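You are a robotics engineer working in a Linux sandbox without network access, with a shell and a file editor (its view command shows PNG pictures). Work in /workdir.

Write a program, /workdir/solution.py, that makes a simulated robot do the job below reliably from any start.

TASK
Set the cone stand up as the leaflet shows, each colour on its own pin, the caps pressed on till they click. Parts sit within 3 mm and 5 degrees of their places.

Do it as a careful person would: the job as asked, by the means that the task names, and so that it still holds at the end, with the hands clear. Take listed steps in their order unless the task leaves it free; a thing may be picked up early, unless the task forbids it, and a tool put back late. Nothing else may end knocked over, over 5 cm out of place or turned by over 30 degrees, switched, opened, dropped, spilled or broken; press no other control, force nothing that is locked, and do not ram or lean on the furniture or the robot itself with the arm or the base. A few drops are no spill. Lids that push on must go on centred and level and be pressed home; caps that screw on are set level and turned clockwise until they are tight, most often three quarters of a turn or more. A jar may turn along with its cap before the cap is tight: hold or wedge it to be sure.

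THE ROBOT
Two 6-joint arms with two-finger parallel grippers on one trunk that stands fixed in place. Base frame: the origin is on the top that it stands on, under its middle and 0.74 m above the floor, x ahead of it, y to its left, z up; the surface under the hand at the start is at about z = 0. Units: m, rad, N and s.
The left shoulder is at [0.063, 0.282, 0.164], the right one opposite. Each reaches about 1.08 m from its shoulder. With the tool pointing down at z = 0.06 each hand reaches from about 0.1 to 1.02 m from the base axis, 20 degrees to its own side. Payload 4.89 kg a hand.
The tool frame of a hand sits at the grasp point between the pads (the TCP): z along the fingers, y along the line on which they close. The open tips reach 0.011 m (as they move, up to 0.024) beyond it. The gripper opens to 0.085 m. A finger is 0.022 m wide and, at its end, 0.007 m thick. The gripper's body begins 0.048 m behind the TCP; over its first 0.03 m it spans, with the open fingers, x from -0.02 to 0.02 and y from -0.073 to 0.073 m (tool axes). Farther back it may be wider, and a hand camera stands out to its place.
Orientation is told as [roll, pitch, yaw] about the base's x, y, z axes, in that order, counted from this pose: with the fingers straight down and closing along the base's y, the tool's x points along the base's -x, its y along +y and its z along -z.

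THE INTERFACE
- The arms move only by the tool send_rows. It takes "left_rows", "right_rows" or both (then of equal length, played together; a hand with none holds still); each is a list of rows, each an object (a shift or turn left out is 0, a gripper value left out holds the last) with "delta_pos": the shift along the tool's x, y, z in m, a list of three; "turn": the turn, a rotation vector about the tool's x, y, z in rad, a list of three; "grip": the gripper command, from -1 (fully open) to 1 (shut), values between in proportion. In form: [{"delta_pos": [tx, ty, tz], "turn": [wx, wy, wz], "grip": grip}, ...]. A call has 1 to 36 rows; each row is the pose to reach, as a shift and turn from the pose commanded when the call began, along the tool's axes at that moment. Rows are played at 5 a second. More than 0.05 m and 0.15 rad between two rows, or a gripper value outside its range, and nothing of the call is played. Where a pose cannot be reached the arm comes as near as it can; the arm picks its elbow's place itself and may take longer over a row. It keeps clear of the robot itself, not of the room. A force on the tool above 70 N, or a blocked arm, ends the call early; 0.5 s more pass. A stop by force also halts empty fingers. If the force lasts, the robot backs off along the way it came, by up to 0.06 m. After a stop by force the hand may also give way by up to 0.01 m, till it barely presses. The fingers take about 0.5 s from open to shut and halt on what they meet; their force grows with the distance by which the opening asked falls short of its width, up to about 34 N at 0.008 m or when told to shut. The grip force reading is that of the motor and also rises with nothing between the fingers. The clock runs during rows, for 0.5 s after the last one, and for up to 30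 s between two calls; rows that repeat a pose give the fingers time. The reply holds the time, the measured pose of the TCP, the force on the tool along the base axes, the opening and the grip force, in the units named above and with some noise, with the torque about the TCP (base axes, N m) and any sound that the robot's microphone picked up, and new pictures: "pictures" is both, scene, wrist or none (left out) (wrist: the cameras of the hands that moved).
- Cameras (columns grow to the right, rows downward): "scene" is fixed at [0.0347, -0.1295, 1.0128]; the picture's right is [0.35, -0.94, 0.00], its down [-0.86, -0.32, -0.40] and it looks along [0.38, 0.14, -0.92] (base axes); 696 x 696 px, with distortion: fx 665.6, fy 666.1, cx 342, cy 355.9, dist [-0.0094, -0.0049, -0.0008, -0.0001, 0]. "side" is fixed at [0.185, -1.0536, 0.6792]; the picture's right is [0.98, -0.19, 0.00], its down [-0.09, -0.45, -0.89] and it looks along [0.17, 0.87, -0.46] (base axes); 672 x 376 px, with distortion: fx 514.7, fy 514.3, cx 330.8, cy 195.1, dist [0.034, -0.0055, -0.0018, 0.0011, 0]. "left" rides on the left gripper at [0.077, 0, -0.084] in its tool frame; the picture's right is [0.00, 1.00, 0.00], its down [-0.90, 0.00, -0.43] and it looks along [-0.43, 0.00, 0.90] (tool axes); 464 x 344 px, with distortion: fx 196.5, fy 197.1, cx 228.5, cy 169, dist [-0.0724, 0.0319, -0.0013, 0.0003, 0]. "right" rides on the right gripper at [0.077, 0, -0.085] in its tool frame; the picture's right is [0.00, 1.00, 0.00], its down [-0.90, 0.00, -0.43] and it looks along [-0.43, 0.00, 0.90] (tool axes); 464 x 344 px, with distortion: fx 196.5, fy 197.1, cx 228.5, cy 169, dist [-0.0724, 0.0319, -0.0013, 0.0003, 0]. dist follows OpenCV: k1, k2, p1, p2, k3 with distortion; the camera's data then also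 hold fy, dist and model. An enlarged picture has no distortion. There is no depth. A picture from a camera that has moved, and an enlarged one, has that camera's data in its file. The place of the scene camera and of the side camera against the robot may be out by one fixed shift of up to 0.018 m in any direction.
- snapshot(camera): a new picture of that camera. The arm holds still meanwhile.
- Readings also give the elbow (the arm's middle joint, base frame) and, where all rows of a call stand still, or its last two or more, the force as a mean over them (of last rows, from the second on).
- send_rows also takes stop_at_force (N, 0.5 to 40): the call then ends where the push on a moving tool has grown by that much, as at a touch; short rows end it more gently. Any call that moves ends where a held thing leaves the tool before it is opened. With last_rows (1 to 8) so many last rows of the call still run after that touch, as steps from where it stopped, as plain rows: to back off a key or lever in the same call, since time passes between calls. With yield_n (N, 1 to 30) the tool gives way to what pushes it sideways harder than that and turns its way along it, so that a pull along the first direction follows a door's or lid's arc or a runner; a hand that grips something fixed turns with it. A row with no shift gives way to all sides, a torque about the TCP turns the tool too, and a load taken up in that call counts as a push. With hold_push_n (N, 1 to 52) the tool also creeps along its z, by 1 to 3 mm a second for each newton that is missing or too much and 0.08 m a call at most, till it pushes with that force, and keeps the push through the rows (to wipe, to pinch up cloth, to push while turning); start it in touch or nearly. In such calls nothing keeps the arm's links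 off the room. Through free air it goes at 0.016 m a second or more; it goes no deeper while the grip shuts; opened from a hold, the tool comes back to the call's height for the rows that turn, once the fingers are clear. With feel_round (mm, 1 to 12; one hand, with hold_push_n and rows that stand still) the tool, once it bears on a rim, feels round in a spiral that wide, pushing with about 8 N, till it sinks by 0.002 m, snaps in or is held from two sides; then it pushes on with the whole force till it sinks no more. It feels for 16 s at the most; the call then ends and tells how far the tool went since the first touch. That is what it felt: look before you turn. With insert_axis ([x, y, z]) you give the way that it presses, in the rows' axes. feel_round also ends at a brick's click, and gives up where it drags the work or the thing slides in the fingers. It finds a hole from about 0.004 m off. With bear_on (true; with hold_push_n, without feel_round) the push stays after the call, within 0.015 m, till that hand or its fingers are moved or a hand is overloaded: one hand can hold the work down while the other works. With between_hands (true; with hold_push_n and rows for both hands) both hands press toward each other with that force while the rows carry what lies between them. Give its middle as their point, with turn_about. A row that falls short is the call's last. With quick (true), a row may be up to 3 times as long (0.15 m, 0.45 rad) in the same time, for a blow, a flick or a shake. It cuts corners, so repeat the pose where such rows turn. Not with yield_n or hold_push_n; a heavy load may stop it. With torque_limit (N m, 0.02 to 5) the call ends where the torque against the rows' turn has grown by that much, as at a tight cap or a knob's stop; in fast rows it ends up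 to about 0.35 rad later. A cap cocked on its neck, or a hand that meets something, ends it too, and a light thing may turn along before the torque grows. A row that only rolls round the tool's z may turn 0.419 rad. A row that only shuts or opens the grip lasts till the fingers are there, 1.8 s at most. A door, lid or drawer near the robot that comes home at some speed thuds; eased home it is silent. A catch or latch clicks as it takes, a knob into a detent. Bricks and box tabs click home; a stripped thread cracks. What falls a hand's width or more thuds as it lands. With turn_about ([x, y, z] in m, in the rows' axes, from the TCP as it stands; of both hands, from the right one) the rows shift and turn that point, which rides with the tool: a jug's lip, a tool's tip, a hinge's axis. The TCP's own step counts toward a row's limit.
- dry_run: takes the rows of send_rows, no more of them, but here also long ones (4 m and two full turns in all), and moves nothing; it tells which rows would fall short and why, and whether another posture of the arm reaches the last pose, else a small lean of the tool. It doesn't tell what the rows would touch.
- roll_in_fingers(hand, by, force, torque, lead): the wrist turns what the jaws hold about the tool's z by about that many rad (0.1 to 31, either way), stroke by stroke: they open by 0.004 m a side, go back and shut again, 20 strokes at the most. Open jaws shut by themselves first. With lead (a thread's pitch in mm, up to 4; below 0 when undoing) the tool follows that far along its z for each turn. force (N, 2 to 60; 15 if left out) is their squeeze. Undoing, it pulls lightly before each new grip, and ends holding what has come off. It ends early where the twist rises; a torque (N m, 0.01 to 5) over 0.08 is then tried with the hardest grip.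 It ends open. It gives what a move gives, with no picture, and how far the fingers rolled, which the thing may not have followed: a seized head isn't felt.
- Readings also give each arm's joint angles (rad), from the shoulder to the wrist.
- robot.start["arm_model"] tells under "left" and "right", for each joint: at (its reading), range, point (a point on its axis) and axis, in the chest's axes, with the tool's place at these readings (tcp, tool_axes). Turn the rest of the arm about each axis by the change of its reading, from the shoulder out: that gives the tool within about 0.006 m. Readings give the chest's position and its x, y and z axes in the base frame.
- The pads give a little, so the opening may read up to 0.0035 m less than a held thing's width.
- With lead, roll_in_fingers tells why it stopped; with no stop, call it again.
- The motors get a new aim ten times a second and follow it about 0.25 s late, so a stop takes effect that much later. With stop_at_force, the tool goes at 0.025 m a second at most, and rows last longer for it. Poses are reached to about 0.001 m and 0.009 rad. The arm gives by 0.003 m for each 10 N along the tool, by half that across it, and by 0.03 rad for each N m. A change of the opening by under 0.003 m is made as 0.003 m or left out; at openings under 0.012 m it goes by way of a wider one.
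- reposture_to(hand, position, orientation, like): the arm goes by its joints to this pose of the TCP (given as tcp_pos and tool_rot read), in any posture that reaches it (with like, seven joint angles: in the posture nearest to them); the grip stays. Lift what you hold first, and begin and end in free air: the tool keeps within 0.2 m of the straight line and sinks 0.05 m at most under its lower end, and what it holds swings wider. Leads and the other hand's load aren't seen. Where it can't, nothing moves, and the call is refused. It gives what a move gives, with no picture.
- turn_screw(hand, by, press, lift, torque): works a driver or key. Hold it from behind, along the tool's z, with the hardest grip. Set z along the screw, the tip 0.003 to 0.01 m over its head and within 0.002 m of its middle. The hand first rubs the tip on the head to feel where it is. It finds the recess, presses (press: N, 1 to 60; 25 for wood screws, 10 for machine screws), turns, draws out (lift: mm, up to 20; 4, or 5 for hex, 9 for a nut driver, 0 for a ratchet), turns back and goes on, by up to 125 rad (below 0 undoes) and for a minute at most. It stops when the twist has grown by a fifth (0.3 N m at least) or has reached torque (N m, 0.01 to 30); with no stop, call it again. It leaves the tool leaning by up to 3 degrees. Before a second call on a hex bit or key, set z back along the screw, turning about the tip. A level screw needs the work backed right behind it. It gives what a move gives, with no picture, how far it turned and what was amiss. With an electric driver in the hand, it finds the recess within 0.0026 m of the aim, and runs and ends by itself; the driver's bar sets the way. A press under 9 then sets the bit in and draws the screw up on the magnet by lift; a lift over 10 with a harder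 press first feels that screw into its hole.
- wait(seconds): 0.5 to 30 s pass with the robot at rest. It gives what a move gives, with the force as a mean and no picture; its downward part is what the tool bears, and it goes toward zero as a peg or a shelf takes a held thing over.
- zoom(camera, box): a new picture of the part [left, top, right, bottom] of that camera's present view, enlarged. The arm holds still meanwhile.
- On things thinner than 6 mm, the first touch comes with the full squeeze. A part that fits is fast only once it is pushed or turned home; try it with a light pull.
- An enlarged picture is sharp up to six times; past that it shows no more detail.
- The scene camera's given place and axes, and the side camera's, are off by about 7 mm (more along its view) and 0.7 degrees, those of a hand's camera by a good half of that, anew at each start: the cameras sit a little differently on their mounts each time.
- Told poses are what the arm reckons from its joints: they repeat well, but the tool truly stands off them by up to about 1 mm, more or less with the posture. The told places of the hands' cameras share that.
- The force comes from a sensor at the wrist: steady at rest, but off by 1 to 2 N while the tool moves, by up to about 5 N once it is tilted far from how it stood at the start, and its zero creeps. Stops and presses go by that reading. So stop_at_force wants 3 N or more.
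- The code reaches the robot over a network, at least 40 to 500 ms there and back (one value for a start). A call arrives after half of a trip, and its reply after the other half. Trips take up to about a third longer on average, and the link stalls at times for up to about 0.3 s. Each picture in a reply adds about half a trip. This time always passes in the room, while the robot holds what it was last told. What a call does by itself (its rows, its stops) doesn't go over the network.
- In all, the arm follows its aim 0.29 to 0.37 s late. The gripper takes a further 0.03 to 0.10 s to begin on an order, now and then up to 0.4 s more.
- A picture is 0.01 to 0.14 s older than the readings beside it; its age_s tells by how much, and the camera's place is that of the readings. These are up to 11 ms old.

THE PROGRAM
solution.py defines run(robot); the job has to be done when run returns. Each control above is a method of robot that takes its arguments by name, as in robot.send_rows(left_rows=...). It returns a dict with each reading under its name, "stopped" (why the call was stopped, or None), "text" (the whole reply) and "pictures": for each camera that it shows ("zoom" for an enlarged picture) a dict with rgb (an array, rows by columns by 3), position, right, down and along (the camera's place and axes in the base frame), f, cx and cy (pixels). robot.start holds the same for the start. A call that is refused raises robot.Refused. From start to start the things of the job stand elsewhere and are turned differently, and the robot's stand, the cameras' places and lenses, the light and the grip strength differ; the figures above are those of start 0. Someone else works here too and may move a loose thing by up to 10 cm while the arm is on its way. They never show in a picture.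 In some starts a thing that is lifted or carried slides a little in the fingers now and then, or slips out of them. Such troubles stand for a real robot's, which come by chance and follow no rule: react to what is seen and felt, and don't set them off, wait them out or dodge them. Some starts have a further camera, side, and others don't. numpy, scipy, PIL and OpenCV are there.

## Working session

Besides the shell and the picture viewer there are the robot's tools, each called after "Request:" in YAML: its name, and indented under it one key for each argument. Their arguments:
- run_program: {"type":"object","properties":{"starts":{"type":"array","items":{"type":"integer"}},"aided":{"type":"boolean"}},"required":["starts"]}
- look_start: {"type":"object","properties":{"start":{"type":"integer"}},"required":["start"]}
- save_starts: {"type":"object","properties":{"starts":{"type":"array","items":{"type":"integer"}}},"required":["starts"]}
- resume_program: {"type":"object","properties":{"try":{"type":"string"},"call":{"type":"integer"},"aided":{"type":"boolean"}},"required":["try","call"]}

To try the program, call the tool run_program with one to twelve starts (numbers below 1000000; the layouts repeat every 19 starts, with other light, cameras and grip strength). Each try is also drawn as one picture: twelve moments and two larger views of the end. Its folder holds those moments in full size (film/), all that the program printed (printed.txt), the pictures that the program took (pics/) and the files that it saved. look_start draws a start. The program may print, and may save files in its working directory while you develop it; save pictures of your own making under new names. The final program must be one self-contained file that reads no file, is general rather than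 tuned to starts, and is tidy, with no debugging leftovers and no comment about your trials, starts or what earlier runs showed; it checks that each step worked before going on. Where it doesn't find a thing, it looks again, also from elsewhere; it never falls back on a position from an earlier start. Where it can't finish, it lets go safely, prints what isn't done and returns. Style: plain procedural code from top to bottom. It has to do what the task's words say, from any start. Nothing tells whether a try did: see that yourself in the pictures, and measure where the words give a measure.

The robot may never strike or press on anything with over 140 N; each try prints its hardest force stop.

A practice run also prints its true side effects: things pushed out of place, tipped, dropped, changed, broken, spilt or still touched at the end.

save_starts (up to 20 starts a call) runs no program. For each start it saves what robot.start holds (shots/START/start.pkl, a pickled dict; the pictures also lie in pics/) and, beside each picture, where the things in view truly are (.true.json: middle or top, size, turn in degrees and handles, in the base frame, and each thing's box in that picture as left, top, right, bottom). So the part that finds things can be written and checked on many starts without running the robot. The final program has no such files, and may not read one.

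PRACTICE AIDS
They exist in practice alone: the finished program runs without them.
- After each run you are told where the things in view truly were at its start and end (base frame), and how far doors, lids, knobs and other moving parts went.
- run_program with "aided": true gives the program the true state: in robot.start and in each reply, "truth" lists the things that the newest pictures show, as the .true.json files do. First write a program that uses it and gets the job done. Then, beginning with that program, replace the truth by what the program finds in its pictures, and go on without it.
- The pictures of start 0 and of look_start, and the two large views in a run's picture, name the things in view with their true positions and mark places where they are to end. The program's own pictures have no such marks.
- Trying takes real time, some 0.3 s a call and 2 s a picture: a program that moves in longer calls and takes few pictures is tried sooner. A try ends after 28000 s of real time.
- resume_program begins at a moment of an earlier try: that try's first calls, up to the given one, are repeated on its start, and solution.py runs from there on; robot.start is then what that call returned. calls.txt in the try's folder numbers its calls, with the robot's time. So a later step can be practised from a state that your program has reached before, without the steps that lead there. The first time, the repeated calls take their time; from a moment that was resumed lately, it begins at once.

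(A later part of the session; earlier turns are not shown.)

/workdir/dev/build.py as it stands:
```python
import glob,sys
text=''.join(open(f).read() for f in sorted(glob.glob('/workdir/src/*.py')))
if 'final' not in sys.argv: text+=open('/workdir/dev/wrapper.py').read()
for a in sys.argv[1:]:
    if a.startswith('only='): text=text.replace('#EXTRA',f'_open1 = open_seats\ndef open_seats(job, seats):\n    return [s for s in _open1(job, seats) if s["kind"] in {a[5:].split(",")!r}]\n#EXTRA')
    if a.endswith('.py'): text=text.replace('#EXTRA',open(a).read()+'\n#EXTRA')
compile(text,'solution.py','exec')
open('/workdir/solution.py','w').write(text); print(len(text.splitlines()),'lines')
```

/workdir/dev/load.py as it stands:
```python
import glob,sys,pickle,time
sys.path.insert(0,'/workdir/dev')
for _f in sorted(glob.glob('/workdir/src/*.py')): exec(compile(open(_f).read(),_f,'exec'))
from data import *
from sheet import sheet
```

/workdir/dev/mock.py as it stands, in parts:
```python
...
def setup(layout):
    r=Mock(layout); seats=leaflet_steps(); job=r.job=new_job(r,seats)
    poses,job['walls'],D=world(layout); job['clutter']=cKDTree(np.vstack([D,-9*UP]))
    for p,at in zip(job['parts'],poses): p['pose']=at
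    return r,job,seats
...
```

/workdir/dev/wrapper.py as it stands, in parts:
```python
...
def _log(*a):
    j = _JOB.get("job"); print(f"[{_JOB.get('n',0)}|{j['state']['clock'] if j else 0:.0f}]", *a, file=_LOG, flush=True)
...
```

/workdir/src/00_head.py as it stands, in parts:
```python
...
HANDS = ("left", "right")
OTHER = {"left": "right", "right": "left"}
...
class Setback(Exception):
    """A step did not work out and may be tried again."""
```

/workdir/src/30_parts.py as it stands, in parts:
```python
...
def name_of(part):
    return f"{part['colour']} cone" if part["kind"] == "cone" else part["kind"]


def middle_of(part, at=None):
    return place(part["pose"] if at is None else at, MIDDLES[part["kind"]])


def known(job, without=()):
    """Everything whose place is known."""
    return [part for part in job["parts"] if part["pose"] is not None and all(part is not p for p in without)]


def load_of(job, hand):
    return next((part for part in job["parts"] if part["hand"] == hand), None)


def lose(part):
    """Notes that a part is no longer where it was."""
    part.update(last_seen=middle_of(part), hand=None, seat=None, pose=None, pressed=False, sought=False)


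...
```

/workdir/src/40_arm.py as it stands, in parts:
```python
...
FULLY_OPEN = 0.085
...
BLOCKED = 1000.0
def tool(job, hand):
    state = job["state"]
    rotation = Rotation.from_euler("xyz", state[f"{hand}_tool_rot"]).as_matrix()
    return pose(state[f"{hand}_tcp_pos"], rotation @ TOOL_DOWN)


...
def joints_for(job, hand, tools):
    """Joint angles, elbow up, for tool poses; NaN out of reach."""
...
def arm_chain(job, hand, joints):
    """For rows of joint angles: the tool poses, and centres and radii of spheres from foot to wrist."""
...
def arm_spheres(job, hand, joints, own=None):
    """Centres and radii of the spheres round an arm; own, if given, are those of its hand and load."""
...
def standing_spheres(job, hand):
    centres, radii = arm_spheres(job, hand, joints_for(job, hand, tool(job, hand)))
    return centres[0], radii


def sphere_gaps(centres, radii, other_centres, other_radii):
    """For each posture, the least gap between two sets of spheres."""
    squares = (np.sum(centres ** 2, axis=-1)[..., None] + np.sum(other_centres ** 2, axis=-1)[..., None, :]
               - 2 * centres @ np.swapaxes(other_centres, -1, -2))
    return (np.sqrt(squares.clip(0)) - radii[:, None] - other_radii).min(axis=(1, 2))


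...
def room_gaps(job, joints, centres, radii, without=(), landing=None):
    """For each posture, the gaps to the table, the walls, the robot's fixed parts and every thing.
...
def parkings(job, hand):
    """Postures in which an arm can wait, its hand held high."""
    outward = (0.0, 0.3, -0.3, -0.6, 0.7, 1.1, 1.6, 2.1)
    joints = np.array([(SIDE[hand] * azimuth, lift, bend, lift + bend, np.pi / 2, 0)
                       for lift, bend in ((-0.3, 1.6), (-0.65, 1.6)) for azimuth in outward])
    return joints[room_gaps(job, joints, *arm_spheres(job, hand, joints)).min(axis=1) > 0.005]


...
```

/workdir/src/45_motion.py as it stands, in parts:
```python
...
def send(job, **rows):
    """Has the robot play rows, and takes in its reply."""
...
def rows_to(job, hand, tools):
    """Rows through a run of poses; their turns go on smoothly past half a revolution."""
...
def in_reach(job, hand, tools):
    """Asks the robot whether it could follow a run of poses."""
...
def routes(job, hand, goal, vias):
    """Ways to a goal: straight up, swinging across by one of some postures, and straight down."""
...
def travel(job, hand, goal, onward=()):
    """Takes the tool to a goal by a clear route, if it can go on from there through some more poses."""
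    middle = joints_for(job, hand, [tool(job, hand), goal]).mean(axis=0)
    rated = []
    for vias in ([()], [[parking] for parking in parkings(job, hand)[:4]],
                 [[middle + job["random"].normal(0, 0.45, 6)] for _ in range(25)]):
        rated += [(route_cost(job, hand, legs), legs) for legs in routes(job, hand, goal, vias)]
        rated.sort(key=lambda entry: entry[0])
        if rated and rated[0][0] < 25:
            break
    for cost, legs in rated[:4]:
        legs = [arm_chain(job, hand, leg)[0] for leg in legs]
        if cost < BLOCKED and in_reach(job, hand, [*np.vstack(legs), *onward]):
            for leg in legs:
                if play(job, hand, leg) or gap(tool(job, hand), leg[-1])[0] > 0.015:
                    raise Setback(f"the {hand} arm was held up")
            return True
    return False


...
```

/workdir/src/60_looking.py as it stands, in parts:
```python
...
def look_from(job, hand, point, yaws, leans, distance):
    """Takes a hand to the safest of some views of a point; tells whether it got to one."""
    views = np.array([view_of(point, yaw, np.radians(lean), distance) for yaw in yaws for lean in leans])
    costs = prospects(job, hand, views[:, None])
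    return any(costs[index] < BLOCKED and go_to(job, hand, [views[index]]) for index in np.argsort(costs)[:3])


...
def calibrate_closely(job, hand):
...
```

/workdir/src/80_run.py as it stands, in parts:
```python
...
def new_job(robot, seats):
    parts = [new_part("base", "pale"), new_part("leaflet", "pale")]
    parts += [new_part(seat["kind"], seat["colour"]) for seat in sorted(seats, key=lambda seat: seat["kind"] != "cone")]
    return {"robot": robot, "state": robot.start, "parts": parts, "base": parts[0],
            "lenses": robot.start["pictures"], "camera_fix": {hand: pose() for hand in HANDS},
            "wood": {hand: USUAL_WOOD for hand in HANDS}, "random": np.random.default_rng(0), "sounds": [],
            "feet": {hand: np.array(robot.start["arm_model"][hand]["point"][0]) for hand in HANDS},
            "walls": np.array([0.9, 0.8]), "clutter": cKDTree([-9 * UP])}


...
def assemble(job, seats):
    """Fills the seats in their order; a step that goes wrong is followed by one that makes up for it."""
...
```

```bash
cd /workdir && cat > dev/d2.py <<'EOF'
exec(open('/workdir/dev/mock.py').read().split("if __name__")[0])
_t2=travel
def travel(job,hand,goal,*a):
    ok=_t2(job,hand,goal,*a)
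    if not ok and not DONE:
        DONE.append(1)
        j0=joints_for(job,hand,tool(job,hand))[0]; j1=joints_for(job,hand,goal)[0]
        print('FAIL',hand,'from',tool(job,hand)[:3,3],j0,'to',goal[:3,3],j1,'other',joints_for(job,OTHER[hand],tool(job,OTHER[hand]))[0], 'walls',job['walls'])
        names=['range','table','walls','post','self','clutter']+[name_of(p) for p in known(job) if not p['hand']]+['otherarm']
        for legs in routes(job,hand,goal,[()]):
            J=np.vstack([j0]+legs); c,r=arm_spheres(job,hand,J)
            g=np.c_[room_gaps(job,J,c,r),sphere_gaps(c,r,*standing_spheres(job,OTHER[hand]))-0.01]
            print(len(J),[(names[i],g[0,i].round(3).item(),g[:,i].min().round(3).item(),int(g[:,i].argmin())) for i in np.flatnonzero(g.min(axis=0)<0.002)])
    return ok
for layout in map(int,sys.argv[1:]):
    DONE=[]
    r,job,seats=setup(layout); r.seat=None
    look_from(job,"right",np.array([0.36,-0.5,0]),(0,0.5,-0.5),(10,20),0.52) or print('no side look')
    for h in HANDS: calibrate_closely(job,h)
    assemble(job,seats)
EOF
OMP_NUM_THREADS=1 python3 dev/d2.py 10 1 7 8 | cut -c1-260
```

```text
FAIL left from [ 0.095 -0.295  0.127] [-1.324  0.49   1.672  2.511  1.597  0.072] to [ 0.337 -0.129  0.197] [-0.87   0.188  1.892  2.428  1.608  0.101] other [-1.1   -0.3    1.6    1.3    1.571  0.   ] walls [0.694 0.548]
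10 [('otherarm', -0.005, -0.03, 2)]
14 [('otherarm', -0.005, -0.047, 5)]
19 [('otherarm', -0.005, -0.072, 7)]
25 [('otherarm', -0.005, -0.087, 10)]
30 [('otherarm', -0.005, -0.103, 14)]
37 [('otherarm', -0.005, -0.096, 11)]
the cap cannot be brought to its place in this grip; trying again
FAIL right from [-0.002 -0.792  0.433] [-2.1   -0.3    1.6    1.3    1.571  0.   ] to [ 0.416 -0.544  0.433] [-0.7   -0.3    1.6    1.3    1.571 -0.   ] other [-1.414  0.472  1.564  2.036  1.571 -0.607] walls [0.694 0.596]
15 [('otherarm', 0.056, -0.042, 14)]
17 [('otherarm', 0.056, -0.042, 16)]
25 [('otherarm', 0.056, -0.042, 24)]
FAIL right from [ 0.42 -0.29  0.42] [-0.011 -0.293  1.629  1.336  1.571 -0.011] to [ 0.359 -0.499  0.42 ] [-0.681 -0.362  1.638  1.105  1.602 -0.178] other [ 0.011 -0.293  1.629  1.336  1.571  0.011] walls [0.745 0.548]
8 [('teal cone', -0.002, -0.012, 4)]
12 [('teal cone', -0.002, -0.012, 6)]
18 [('teal cone', -0.002, -0.012, 9)]
no side look
FAIL left from [0.357 0.188 0.433] [-0.3   -0.3    1.6    1.3    1.571  0.   ] to [0.412 0.286 0.433] [ 0.    -0.3    1.6    1.3    1.571  0.   ] other [1.231 0.298 1.819 2.117 1.571 1.169] walls [0.703 0.596]
4 [('otherarm', 0.035, -0.006, 3)]
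6 [('otherarm', 0.035, -0.006, 4)]
14 [('otherarm', 0.035, -0.006, 8)]
```

```bash
cd /workdir && python3 - <<'EOF'
def sub(path, old, new):
    t=open(path).read()
    assert t.count(old)==1, (path, old, t.count(old))
    open(path,'w').write(t.replace(old,new))
p='src/45_motion.py'
sub(p,'''    rated = []
    for vias in ([()], [[parking] for parking in parkings(job, hand)[:4]],
                 [[middle + job["random"].normal(0, 0.45, 6)] for _ in range(25)]):''','''    way_back = job["trail"][hand][::-3]
    rated = []
    for vias in ([()], [[parking] for parking in parkings(job, hand)[:4]],
                 [way_back[:count] for count in range(2, len(way_back) + 1, 2)],
                 [[middle + job["random"].normal(0, 0.45, 6)] for _ in range(25)]):''')
sub(p,'''        legs = [arm_chain(job, hand, leg)[0] for leg in legs]
        if cost < BLOCKED and in_reach(job, hand, [*np.vstack(legs), *onward]):
''','''        postures, legs = np.vstack(legs), [arm_chain(job, hand, leg)[0] for leg in legs]
        if cost < BLOCKED and in_reach(job, hand, [*np.vstack(legs), *onward]):
            job["trail"][hand] = postures
''')
sub('src/80_run.py','''"walls": np.array([0.9, 0.8]),''','''"trail": {hand: [] for hand in HANDS}, "walls": np.array([0.9, 0.8]),''')
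EOF
cat > dev/drop.py <<'EOF'
# practice only: lets go of every part once on its way, to exercise the recovery
_DROP = {"left": None, "done": [], "rng": None}
_play2, _pick2 = play, pick
def pick(job, part, seat):
    if _DROP["rng"] is None:
        _DROP["rng"] = np.random.default_rng(int(job["lenses"]["left"]["f"] * 1e4))
    if not any(seat is s for s in _DROP["done"]) and _DROP["rng"].random() < 0.7:
        _DROP["left"] = int(_DROP["rng"].integers(3, 24))
    _DROP["done"].append(seat)
    _pick2(job, part, seat)
def play(job, hand, tools, **options):
    part = load_of(job, hand)
    if part and not options and _DROP["left"] is not None:
        if _DROP["left"] < len(tools):
            n = _DROP["left"]; _DROP["left"] = None
            if n > 20: _play2(job, hand, tools[:n - 10]); tools = tools[n - 10:]; n = 10
            rows = rows_to(job, hand, list(tools[:n + 2]))
            rows[hand + "_rows"][n]["grip"] = 1 - 2 * (part["width"] + 0.006) / FULLY_OPEN
            send(job, **rows); _log("DROPPED", name_of(part), middle_of(part) * 1e3)
            send(job, **{hand + "_rows": [{}] * 5})
            lose(part); raise Setback("test drop")
        _DROP["left"] -= len(tools)
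    if options and part: _DROP["left"] = None
    return _play2(job, hand, tools, **options)
EOF
OMP_NUM_THREADS=1 python3 dev/mock.py 10 1| cut -c1-200; python3 dev/build.py dev/drop.py
```

```text
the cap cannot be brought to its place in this grip; trying again
10 calls 278 rows 2070 83s failed routes [('left', [0.34, -0.13, 0.2]), ('left', [0.41, 0.29, 0.43]), ('left', [0.36, 0.19, 0.43]), ('left', [0.22, 0.29, 0.49]), ('left', [0.25, 0.34, 0.49]), ('left',
1 calls 266 rows 1983 17s failed routes [('right', [0.42, -0.54, 0.43]), ('right', [0.27, -0.42, 0.49]), ('right', [0.44, -0.4, 0.43]), ('right', [0.25, -0.34, 0.49])]
1965 lines
```

Request:
run_program:
  starts: [46,47,48,49,50,51]

```text
start 46: the program ran to its end; ended at 718 s after 423 calls; force stops 0; side effects: none; picture: runs/013_start46/film.png
truly, at the start (base frame, m): stand base middle [0.353, 0.01, 0.073], turned -90.0 degrees; cone holder middle [0.474, 0.041, 0.021], turned 156.0 degrees; red thread cone middle [0.126, -0.051, 0.057], turned 112.0 degrees; cone holder middle [0.178, 0.264, 0.021], turned -63.0 degrees; teal thread cone middle [0.366, -0.337, 0.057], turned 12.0 degrees; cone holder middle [0.301, 0.26, 0.021], turned -104.0 degrees; yellow thread cone middle [0.324, -0.216, 0.057], turned -47.0 degrees; square mast middle [0.216, 0.082, 0.006], turned 68.0 degrees; thread guide middle [0.398, 0.292, 0.022], turned 65.0 degrees; cone cap middle [0.238, -0.14, 0.007], turned -140.0 degrees; cone cap middle [0.476, -0.126, 0.007], turned 7.0 degrees; cone cap middle [0.121, 0.154, 0.007], turned -172.0 degrees; leaflet middle [0.585, 0.31, 0.133], turned -90.0 degrees; press spindle middle [0.348, -0.5, 0.069], turned -90.0 degrees
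truly, at the end (base frame, m): stand base middle [0.353, 0.01, 0.073], turned -90.0 degrees; cone holder middle [0.335, 0.011, 0.039], turned 17.0 degrees; red thread cone middle [0.335, 0.09, 0.079], turned -91.0 degrees; cone holder middle [0.335, -0.073, 0.039], turned -165.0 degrees; teal thread cone middle [0.363, -0.014, 0.068], turned 126.0 degrees; cone holder middle [0.335, 0.091, 0.039], turned -101.0 degrees; yellow thread cone middle [0.324, -0.216, 0.057], turned -47.0 degrees; square mast middle [0.216, 0.082, 0.006], turned -174.0 degrees; thread guide middle [0.398, 0.292, 0.022], turned 65.0 degrees; cone cap middle [0.238, -0.14, 0.007], turned -140.0 degrees; cone cap middle [0.476, -0.126, 0.007], turned 7.0 degrees; cone cap middle [0.121, 0.154, 0.007], turned -172.0 degrees; leaflet middle [0.585, 0.31, 0.133], turned -90.0 degrees; press spindle middle [0.348, -0.5, 0.069], turned -90.0 degrees
test drop; trying again
test drop; trying again
test drop; trying again
test drop; trying again
no hand can get at the teal cone; trying again
no hand can get at the teal cone; trying again
no hand can get at the teal cone; trying again
no hand can get at the teal cone; trying again
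no hand can get at the teal cone; trying again
no hand can get at the teal cone; trying again
no hand can get at the teal cone; trying again
no hand can get at the teal cone; trying again
no hand can get at the teal cone; trying again
no hand can get at the teal cone; trying again
no hand can get at the teal cone; trying again
no hand can get at the teal cone; trying again
no hand can get at the teal cone; trying again
no hand can get at the teal cone; trying again
no hand can get at the teal cone; trying again
no hand can get at the teal cone; trying again
no hand can get at the teal cone; trying again
no hand can get at the teal cone; trying again
no hand can get at the teal cone; trying again
no hand can get at the teal cone; trying again
no hand can get at the teal cone; trying again
no hand can get at the teal cone; trying again
no hand can get at the teal cone; trying again
no hand can get at the teal cone; trying again
no hand can get at the teal cone; trying again
no hand can get at the teal cone; trying again
no hand can get at the teal cone; trying again
Stopping: the teal cone could not be fitted
Not done: teal cone, yellow cone, cap, cap, cap, mast, guide

start 47: the program ran to its end; ended at 1384 s after 826 calls; force stops 0; side effects: none; picture: runs/013_start47/film.png
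truly, at the start (base frame, m): stand base middle [0.365, 0.07, 0.073], turned -83.0 degrees; cone holder middle [0.367, 0.289, 0.021], turned 150.0 degrees; red thread cone middle [0.165, -0.149, 0.057], turned 58.0 degrees; cone holder middle [0.338, 0.446, 0.021], turned 177.0 degrees; teal thread cone middle [0.188, 0.163, 0.057], turned -79.0 degrees; cone holder middle [0.543, 0.056, 0.021], turned -179.0 degrees; yellow thread cone middle [0.494, -0.15, 0.057], turned 137.0 degrees; square mast middle [0.259, 0.088, 0.006], turned 57.0 degrees; thread guide middle [0.459, 0.372, 0.022], turned -103.0 degrees; cone cap middle [0.271, -0.221, 0.007], turned -174.0 degrees; cone cap middle [0.075, -0.176, 0.007], turned 113.0 degrees; cone cap middle [0.447, -0.228, 0.007], turned 159.0 degrees; leaflet middle [0.614, 0.354, 0.133], turned -91.0 degrees; press spindle middle [0.398, -0.45, 0.069], turned -90.0 degrees
truly, at the end (base frame, m): stand base middle [0.365, 0.07, 0.073], turned -83.0 degrees; cone holder middle [0.357, -0.013, 0.039], turned -36.0 degrees; red thread cone middle [0.337, 0.147, 0.079], turned -147.0 degrees; cone holder middle [0.338, 0.149, 0.039], turned 33.0 degrees; teal thread cone middle [0.346, 0.067, 0.079], turned -156.0 degrees; cone holder middle [0.347, 0.068, 0.039], turned -97.0 degrees; yellow thread cone middle [0.357, -0.012, 0.079], turned 98.0 degrees; square mast middle [0.258, 0.088, 0.006], turned -6.0 degrees; thread guide middle [0.459, 0.372, 0.022], turned -105.0 degrees; cone cap middle [0.312, 0.11, 0.025], turned -87.0 degrees; cone cap middle [0.338, 0.15, 0.142], turned -80.0 degrees; cone cap middle [0.447, -0.228, 0.007], turned 159.0 degrees; press spindle middle [0.398, -0.45, 0.069], turned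 -90.0 degrees; leaflet middle [0.614, 0.354, 0.133], turned -91.0 degrees; punch die middle [0.288, -0.405, 0.015], turned -90.0 degrees; press frame middle [0.408, -0.61, 0.073], turned -90.0 degrees
test drop; trying again
test drop; trying again
test drop; trying again
the base was not where it had been; trying again
the base was not where it had been; trying again
the base was not where it had been; trying again
the base was not where it had been; trying again
the base was not where it had been; trying again
the base was not where it had been; trying again
the base was not where it had been; trying again
the base was not where it had been; trying again
the base was not where it had been; trying again
the teal cone is not where it was; trying again
test drop; trying again
test drop; trying again
test drop; trying again
no hand can get at the cap; trying again
no hand can get at the cap; trying again
no hand can get at the cap; trying again
no hand can get at the cap; trying again
no hand can get at the cap; trying again
no hand can get at the cap; trying again
no hand can get at the cap; trying again
no hand can get at the cap; trying again
no hand can get at the cap; trying again
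no hand can get at the cap; trying again
no hand can get at the cap; trying again
no hand can get at the cap; trying again
no hand can get at the cap; trying again
no hand can get at the cap; trying again
no hand can get at the cap; trying again
no hand can get at the cap; trying again
no hand can get at the cap; trying again
no hand can get at the cap; trying again
no hand can get at the cap; trying again
no hand can get at the cap; trying again
no hand can get at the cap; trying again
no hand can get at the cap; trying again
no hand can get at the cap; trying again
no hand can get at the cap; trying again
no hand can get at the cap; trying again
no hand can get at the cap; trying again
no hand can get at the cap; trying again
Stopping: the cap could not be fitted
Not done: cap, cap, mast, guide

start 48: the program ran to its end; ended at 807 s after 542 calls; force stops 0; side effects: none; picture: runs/013_start48/film.png
truly, at the start (base frame, m): stand base middle [0.351, -0.05, 0.073], turned -86.0 degrees; cone holder middle [0.095, -0.045, 0.021], turned 92.0 degrees; red thread cone middle [0.301, -0.386, 0.057], turned -71.0 degrees; cone holder middle [0.316, 0.319, 0.021], turned 101.0 degrees; teal thread cone middle [0.204, -0.204, 0.057], turned -103.0 degrees; cone holder middle [0.508, -0.013, 0.021], turned 90.0 degrees; yellow thread cone middle [0.604, -0.106, 0.057], turned -16.0 degrees; square mast middle [0.178, 0.074, 0.006], turned 71.0 degrees; thread guide middle [0.41, 0.257, 0.022], turned 109.0 degrees; cone cap middle [0.432, -0.226, 0.007], turned 65.0 degrees; cone cap middle [0.404, -0.315, 0.007], turned 6.0 degrees; cone cap middle [0.095, -0.299, 0.007], turned -36.0 degrees; leaflet middle [0.585, 0.26, 0.133], turned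 -90.0 degrees; press spindle middle [0.348, -0.55, 0.069], turned -90.0 degrees; punch die middle [0.238, -0.505, 0.015], turned -90.0 degrees
truly, at the end (base frame, m): stand base middle [0.351, -0.05, 0.073], turned -86.0 degrees; cone holder middle [0.34, -0.133, 0.039], turned -18.0 degrees; red thread cone middle [0.326, 0.031, 0.079], turned 75.0 degrees; cone holder middle [0.334, -0.052, 0.039], turned -79.0 degrees; teal thread cone middle [0.335, -0.053, 0.079], turned -19.0 degrees; cone holder middle [0.327, 0.031, 0.039], turned -142.0 degrees; yellow thread cone middle [0.339, -0.133, 0.079], turned 15.0 degrees; square mast middle [0.178, 0.074, 0.006], turned 71.0 degrees; thread guide middle [0.41, 0.257, 0.022], turned 109.0 degrees; cone cap middle [0.432, -0.226, 0.007], turned 65.0 degrees; cone cap middle [0.372, -0.021, 0.025], turned 108.0 degrees; cone cap middle [0.095, -0.299, 0.007], turned -36.0 degrees; leaflet middle [0.585, 0.26, 0.133], turned -90.0 degrees
test drop; trying again
test drop; trying again
test drop; trying again
test drop; trying again
test drop; trying again
no hand can get at the cap; trying again
no hand can get at the cap; trying again
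no hand can get at the cap; trying again
no hand can get at the cap; trying again
no hand can get at the cap; trying again
no hand can get at the cap; trying again
no hand can get at the cap; trying again
no hand can get at the cap; trying again
no hand can get at the cap; trying again
no hand can get at the cap; trying again
no hand can get at the cap; trying again
no hand can get at the cap; trying again
no hand can get at the cap; trying again
no hand can get at the cap; trying again
no hand can get at the cap; trying again
no hand can get at the cap; trying again
no hand can get at the cap; trying again
no hand can get at the cap; trying again
no hand can get at the cap; trying again
no hand can get at the cap; trying again
no hand can get at the cap; trying again
no hand can get at the cap; trying again
no hand can get at the cap; trying again
no hand can get at the cap; trying again
no hand can get at the cap; trying again
no hand can get at the cap; trying again
no hand can get at the cap; trying again
Stopping: the cap could not be fitted
Not done: cap, cap, cap, mast, guide

start 49: the program ran to its end; ended at 5382 s after 4186 calls; force stops 0; side effects: none; picture: runs/013_start49/film.png
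truly, at the start (base frame, m): stand base middle [0.349, -0.078, 0.073], turned -91.0 degrees; cone holder middle [0.164, 0.24, 0.021], turned -16.0 degrees; red thread cone middle [0.214, -0.428, 0.057], turned -27.0 degrees; cone holder middle [0.351, 0.251, 0.021], turned -59.0 degrees; teal thread cone middle [0.309, -0.323, 0.057], turned 13.0 degrees; cone holder middle [0.347, 0.169, 0.021], turned -103.0 degrees; yellow thread cone middle [0.161, -0.054, 0.057], turned 166.0 degrees; square mast middle [0.242, -0.001, 0.006], turned 51.0 degrees; thread guide middle [0.458, 0.179, 0.022], turned -89.0 degrees; cone cap middle [0.097, -0.207, 0.007], turned 125.0 degrees; cone cap middle [0.416, -0.35, 0.007], turned 65.0 degrees; cone cap middle [0.171, -0.16, 0.007], turned 78.0 degrees; leaflet middle [0.609, 0.291, 0.133], turned -89.0 degrees; press spindle middle [0.398, -0.55, 0.069], turned -90.0 degrees; punch die middle [0.288, -0.505, 0.015], turned -90.0 degrees
truly, at the end (base frame, m): stand base middle [0.349, -0.078, 0.073], turned -91.0 degrees; cone holder middle [0.329, -0.16, 0.039], turned -47.0 degrees; red thread cone middle [0.332, 0.002, 0.079], turned -13.0 degrees; cone holder middle [0.33, -0.077, 0.039], turned -48.0 degrees; teal thread cone middle [0.331, -0.076, 0.079], turned 130.0 degrees; cone holder middle [0.332, 0.004, 0.039], turned 104.0 degrees; yellow thread cone middle [0.329, -0.159, 0.079], turned 125.0 degrees; square mast middle [0.244, 0.0, 0.006], turned -149.0 degrees; thread guide middle [0.458, 0.179, 0.022], turned -89.0 degrees; cone cap middle [0.332, 0.004, 0.142], turned -119.0 degrees; cone cap middle [0.526, -0.177, 0.007], turned 52.0 degrees; cone cap middle [0.331, -0.078, 0.143], turned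 160.0 degrees; leaflet middle [0.609, 0.291, 0.133], turned -89.0 degrees
test drop; trying again
something has been moved; trying again
test drop; trying again
the holder is not where it was; trying again
test drop; trying again
test drop; trying again
test drop; trying again
test drop; trying again
the cap is not to be seen; trying again
the cap does not go in; trying again
the cap does not go in; trying again
the cap does not go in; trying again
the cap does not go in; trying again
the cap does not go in; trying again
the cap does not go in; trying again
the cap does not go in; trying again
the cap does not go in; trying again
the cap does not go in; trying again
the cap does not go in; trying again
the cap does not go in; trying again
the cap does not go in; trying again
the cap does not go in; trying again
the cap does not go in; trying again
the cap does not go in; trying again
the cap does not go in; trying again
the cap does not go in; trying again
the cap does not go in; trying again
the cap does not go in; trying again
the cap does not go in; trying again
the cap does not go in; trying again
the cap does not go in; trying again
the cap does not go in; trying again
the cap does not go in; trying again
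the cap does not go in; trying again
the cap does not go in; trying again
Stopping: the cap could not be fitted
Not done: cap, cap, mast, guide

start 50: the program ran to its end; ended at 1773 s after 1095 calls; force stops 0; side effects: none; picture: runs/013_start50/film.png
truly, at the start (base frame, m): stand base middle [0.333, 0.025, 0.073], turned -74.0 degrees; cone holder middle [0.111, 0.185, 0.021], turned -23.0 degrees; red thread cone middle [0.144, -0.241, 0.057], turned -178.0 degrees; cone holder middle [0.196, 0.216, 0.021], turned 89.0 degrees; teal thread cone middle [0.494, -0.075, 0.057], turned -58.0 degrees; cone holder middle [0.23, 0.335, 0.021], turned 22.0 degrees; yellow thread cone middle [0.465, -0.261, 0.057], turned 89.0 degrees; square mast middle [0.198, 0.045, 0.006], turned 56.0 degrees; thread guide middle [0.408, 0.302, 0.022], turned 63.0 degrees; cone cap middle [0.139, 0.067, 0.007], turned -61.0 degrees; cone cap middle [0.374, -0.162, 0.007], turned 93.0 degrees; cone cap middle [0.104, -0.022, 0.007], turned -82.0 degrees; leaflet middle [0.585, 0.31, 0.133], turned -90.0 degrees; press spindle middle [0.348, -0.5, 0.069], turned -90.0 degrees
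truly, at the end (base frame, m): stand base middle [0.333, 0.025, 0.073], turned -74.0 degrees; cone holder middle [0.315, 0.019, 0.039], turned -138.0 degrees; red thread cone middle [0.293, 0.098, 0.079], turned 86.0 degrees; cone holder middle [0.294, 0.098, 0.039], turned 78.0 degrees; teal thread cone middle [0.223, -0.194, 0.025], turned -117.0 degrees; cone holder middle [0.338, -0.059, 0.039], turned -134.0 degrees; yellow thread cone middle [0.465, -0.261, 0.057], turned 89.0 degrees; square mast middle [0.198, 0.045, 0.006], turned 56.0 degrees; thread guide middle [0.408, 0.302, 0.022], turned 63.0 degrees; cone cap middle [0.139, 0.067, 0.007], turned -61.0 degrees; cone cap middle [0.374, -0.162, 0.007], turned 93.0 degrees; cone cap middle [0.104, -0.022, 0.007], turned -82.0 degrees; leaflet middle [0.585, 0.31, 0.133], turned -90.0 degrees; press spindle middle [0.348, -0.5, 0.069], turned -90.0 degrees
the holder is not where it was; trying again
test drop; trying again
test drop; trying again
test drop; trying again
test drop; trying again
the base was not where it had been; trying again
the base was not where it had been; trying again
the base was not where it had been; trying again
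the base was not where it had been; trying again
the base was not where it had been; trying again
the base was not where it had been; trying again
the base was not where it had been; trying again
the base was not where it had been; trying again
the base was not where it had been; trying again
the base was not where it had been; trying again
the base was not where it had been; trying again
the base was not where it had been; trying again
the base was not where it had been; trying again
the base was not where it had been; trying again
the base was not where it had been; trying again
the base was not where it had been; trying again
the base was not where it had been; trying again
the base was not where it had been; trying again
the base was not where it had been; trying again
the base was not where it had been; trying again
the base was not where it had been; trying again
the base was not where it had been; trying again
the base was not where it had been; trying again
the base was not where it had been; trying again
the base was not where it had been; trying again
the base was not where it had been; trying again
Stopping: the teal cone could not be fitted
Not done: teal cone, yellow cone, cap, cap, cap, mast, guide

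start 51: the program ran to its end; ended at 4528 s after 4059 calls; force stops 0; side effects: cone cap0 is still touched; picture: runs/013_start51/film.png
truly, at the start (base frame, m): stand base middle [0.388, -0.002, 0.073], turned -84.0 degrees; cone holder middle [0.325, 0.4, 0.021], turned 44.0 degrees; red thread cone middle [0.523, -0.31, 0.057], turned 80.0 degrees; cone holder middle [0.193, 0.326, 0.021], turned 46.0 degrees; teal thread cone middle [0.151, -0.135, 0.057], turned -136.0 degrees; cone holder middle [0.387, 0.238, 0.021], turned 157.0 degrees; yellow thread cone middle [0.553, -0.199, 0.057], turned 167.0 degrees; square mast middle [0.225, 0.082, 0.006], turned 44.0 degrees; thread guide middle [0.466, 0.273, 0.022], turned -91.0 degrees; cone cap middle [0.338, -0.314, 0.007], turned 63.0 degrees; cone cap middle [0.546, -0.016, 0.007], turned -15.0 degrees; cone cap middle [0.183, -0.267, 0.007], turned -167.0 degrees; press spindle middle [0.398, -0.5, 0.069], turned -90.0 degrees; leaflet middle [0.613, 0.318, 0.133], turned -90.0 degrees; punch die middle [0.288, -0.455, 0.015], turned -90.0 degrees; press frame middle [0.408, -0.66, 0.073], turned -90.0 degrees
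truly, at the end (base frame, m): stand base middle [0.388, -0.002, 0.073], turned -84.0 degrees; cone holder middle [0.362, 0.077, 0.039], turned 156.0 degrees; red thread cone middle [0.361, 0.076, 0.079], turned 105.0 degrees; cone holder middle [0.379, -0.086, 0.039], turned 23.0 degrees; teal thread cone middle [0.37, -0.005, 0.079], turned -104.0 degrees; cone holder middle [0.371, -0.004, 0.039], turned 150.0 degrees; yellow thread cone middle [0.379, -0.087, 0.079], turned -133.0 degrees; square mast middle [0.225, 0.082, 0.006], turned 44.0 degrees; thread guide middle [0.466, 0.273, 0.022], turned -91.0 degrees; cone cap middle [0.371, -0.002, 0.186], turned -12.0 degrees; cone cap middle [0.362, 0.078, 0.142], turned -63.0 degrees; cone cap middle [0.37, -0.004, 0.143], turned 175.0 degrees; leaflet middle [0.613, 0.318, 0.133], turned -90.0 degrees; press spindle middle [0.398, -0.5, 0.069], turned -90.0 degrees
test drop; trying again
test drop; trying again
the red cone is not where it was; trying again
test drop; trying again
the red cone has slid in the fingers; trying again
test drop; trying again
test drop; trying again
the cap is not where it was; trying again
test drop; trying again
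the cap is not to be seen; trying again
the cap does not go in; trying again
the cap does not go in; trying again
the cap does not go in; trying again
the cap does not go in; trying again
the cap does not go in; trying again
the cap does not go in; trying again
the cap does not go in; trying again
the cap does not go in; trying again
the cap does not go in; trying again
the cap does not go in; trying again
the cap does not go in; trying again
the cap does not go in; trying again
the cap does not go in; trying again
the cap does not go in; trying again
the cap does not go in; trying again
the cap does not go in; trying again
the cap does not go in; trying again
the cap does not go in; trying again
the cap does not go in; trying again
the cap does not go in; trying again
the cap does not go in; trying again
the cap does not go in; trying again
the cap does not go in; trying again
the cap does not go in; trying again
the cap does not go in; trying again
the cap does not go in; trying again
Stopping: the cap could not be fitted
there is no place to set the cap down
Not done: cap, cap, mast, guide
```

```bash
cd /workdir; grep -m1 -B9 "base was not" runs/013_start47/dev.log | cut -c1-130; grep -m1 -B7 "base was not" runs/013_start50/dev.log | cut -c1-130; for s in 49 51; do grep -A8 "DROPPED cap" runs/013_start$s/dev.log | tail -9 | cut -c1-130; done
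```

```text
[307|511]   search #49 red cone [238.4  50.4  25.2] up -0.10
[314|527]   search #51 red cone [244.2  46.3  35.4] up -0.34
[314|527]   plans [244.2  46.3  35.4] ['3.46 left 35 True']
[321|553]   m#54 cone 0.79/13 [ 0.6 -0.3 -0.5] [ 0  0 -1] 
[324|559]   m#55 cone 0.83/1 [-0.3 -0.1 -0.3] [0 0 0] 
[329|568]   m#56 cone* 0.84/1 [-0.5  1.2  0.4] [0 6 0] 
[333|581]   m#57 cone* 0.83/1 [-1.  -0.5 -0. ] [0 8 1] 
[340|587]   m#58 base 0.00/13 [0. 0. 0.] [0 0 0] 
[349|602]   search #60 base [364.8  70.3  29.1] up 1.00
[349|602] SETBACK in insert the base was not where it had been
[443|831]   plans [430.7  -9.8  36.5] ['4.67 right 38 True']
[450|862]   m#84 cone 0.68/13 [ 0.   0.6 -0.2] [ 0  0 -6] B[35.7 44.7 57.5]
[453|868]   m#85 cone 0.73/13 [ 0.2 -0.6  0.2] [ 0 -1  2] B[36.4 44.8 57.7]
[458|877]   m#86 cone* 0.84/1 [-1.   1.9 -0.5] [ 0 -2  0] 
[464|890]   m#87 cone* 0.83/1 [-0.  -2.8  0.6] [1 6 4] 
[471|897]   m#88 base 0.00/13 [0. 0. 0.] [0 0 0] 
[481|912]   search #90 base [332.1  24.8  27.8] up 1.00
[481|912] SETBACK in insert the base was not where it had been
[714|1300] DROPPED cap [329.9 -76.  177.5]
[715|1302]   LOSE cap [330.  -76.  177.3]
[715|1302] SETBACK in travel test drop
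[723|1316]   search #134 cap [ 384.7 -537.6   16. ] up 0.00
[735|1341]   search #136 cap None
[745|1361]   search #139 cap [ 381.4 -532.    16. ] up 0.00
[756|1388]   search #143 cap None
[765|1414]   search #146 cap [ 384.  -531.7   16. ] up 0.00
[776|1442]   search #150 cap None
[703|1152] DROPPED cap [370.   -3.2 177.3]
[704|1154]   LOSE cap [370.   -3.2 177.3]
[704|1154] SETBACK in glide test drop
[712|1164]   search #140 cap [ 384.1 -487.2   16. ] up 0.00
[723|1182]   search #142 cap None
[733|1198]   search #145 cap [ 384.1 -487.2   16. ] up 0.00
[744|1216]   search #149 cap None
[751|1227]   search #152 cap [ 372.  -476.4   16. ] up 0.00
[762|1248]   search #156 cap None
```

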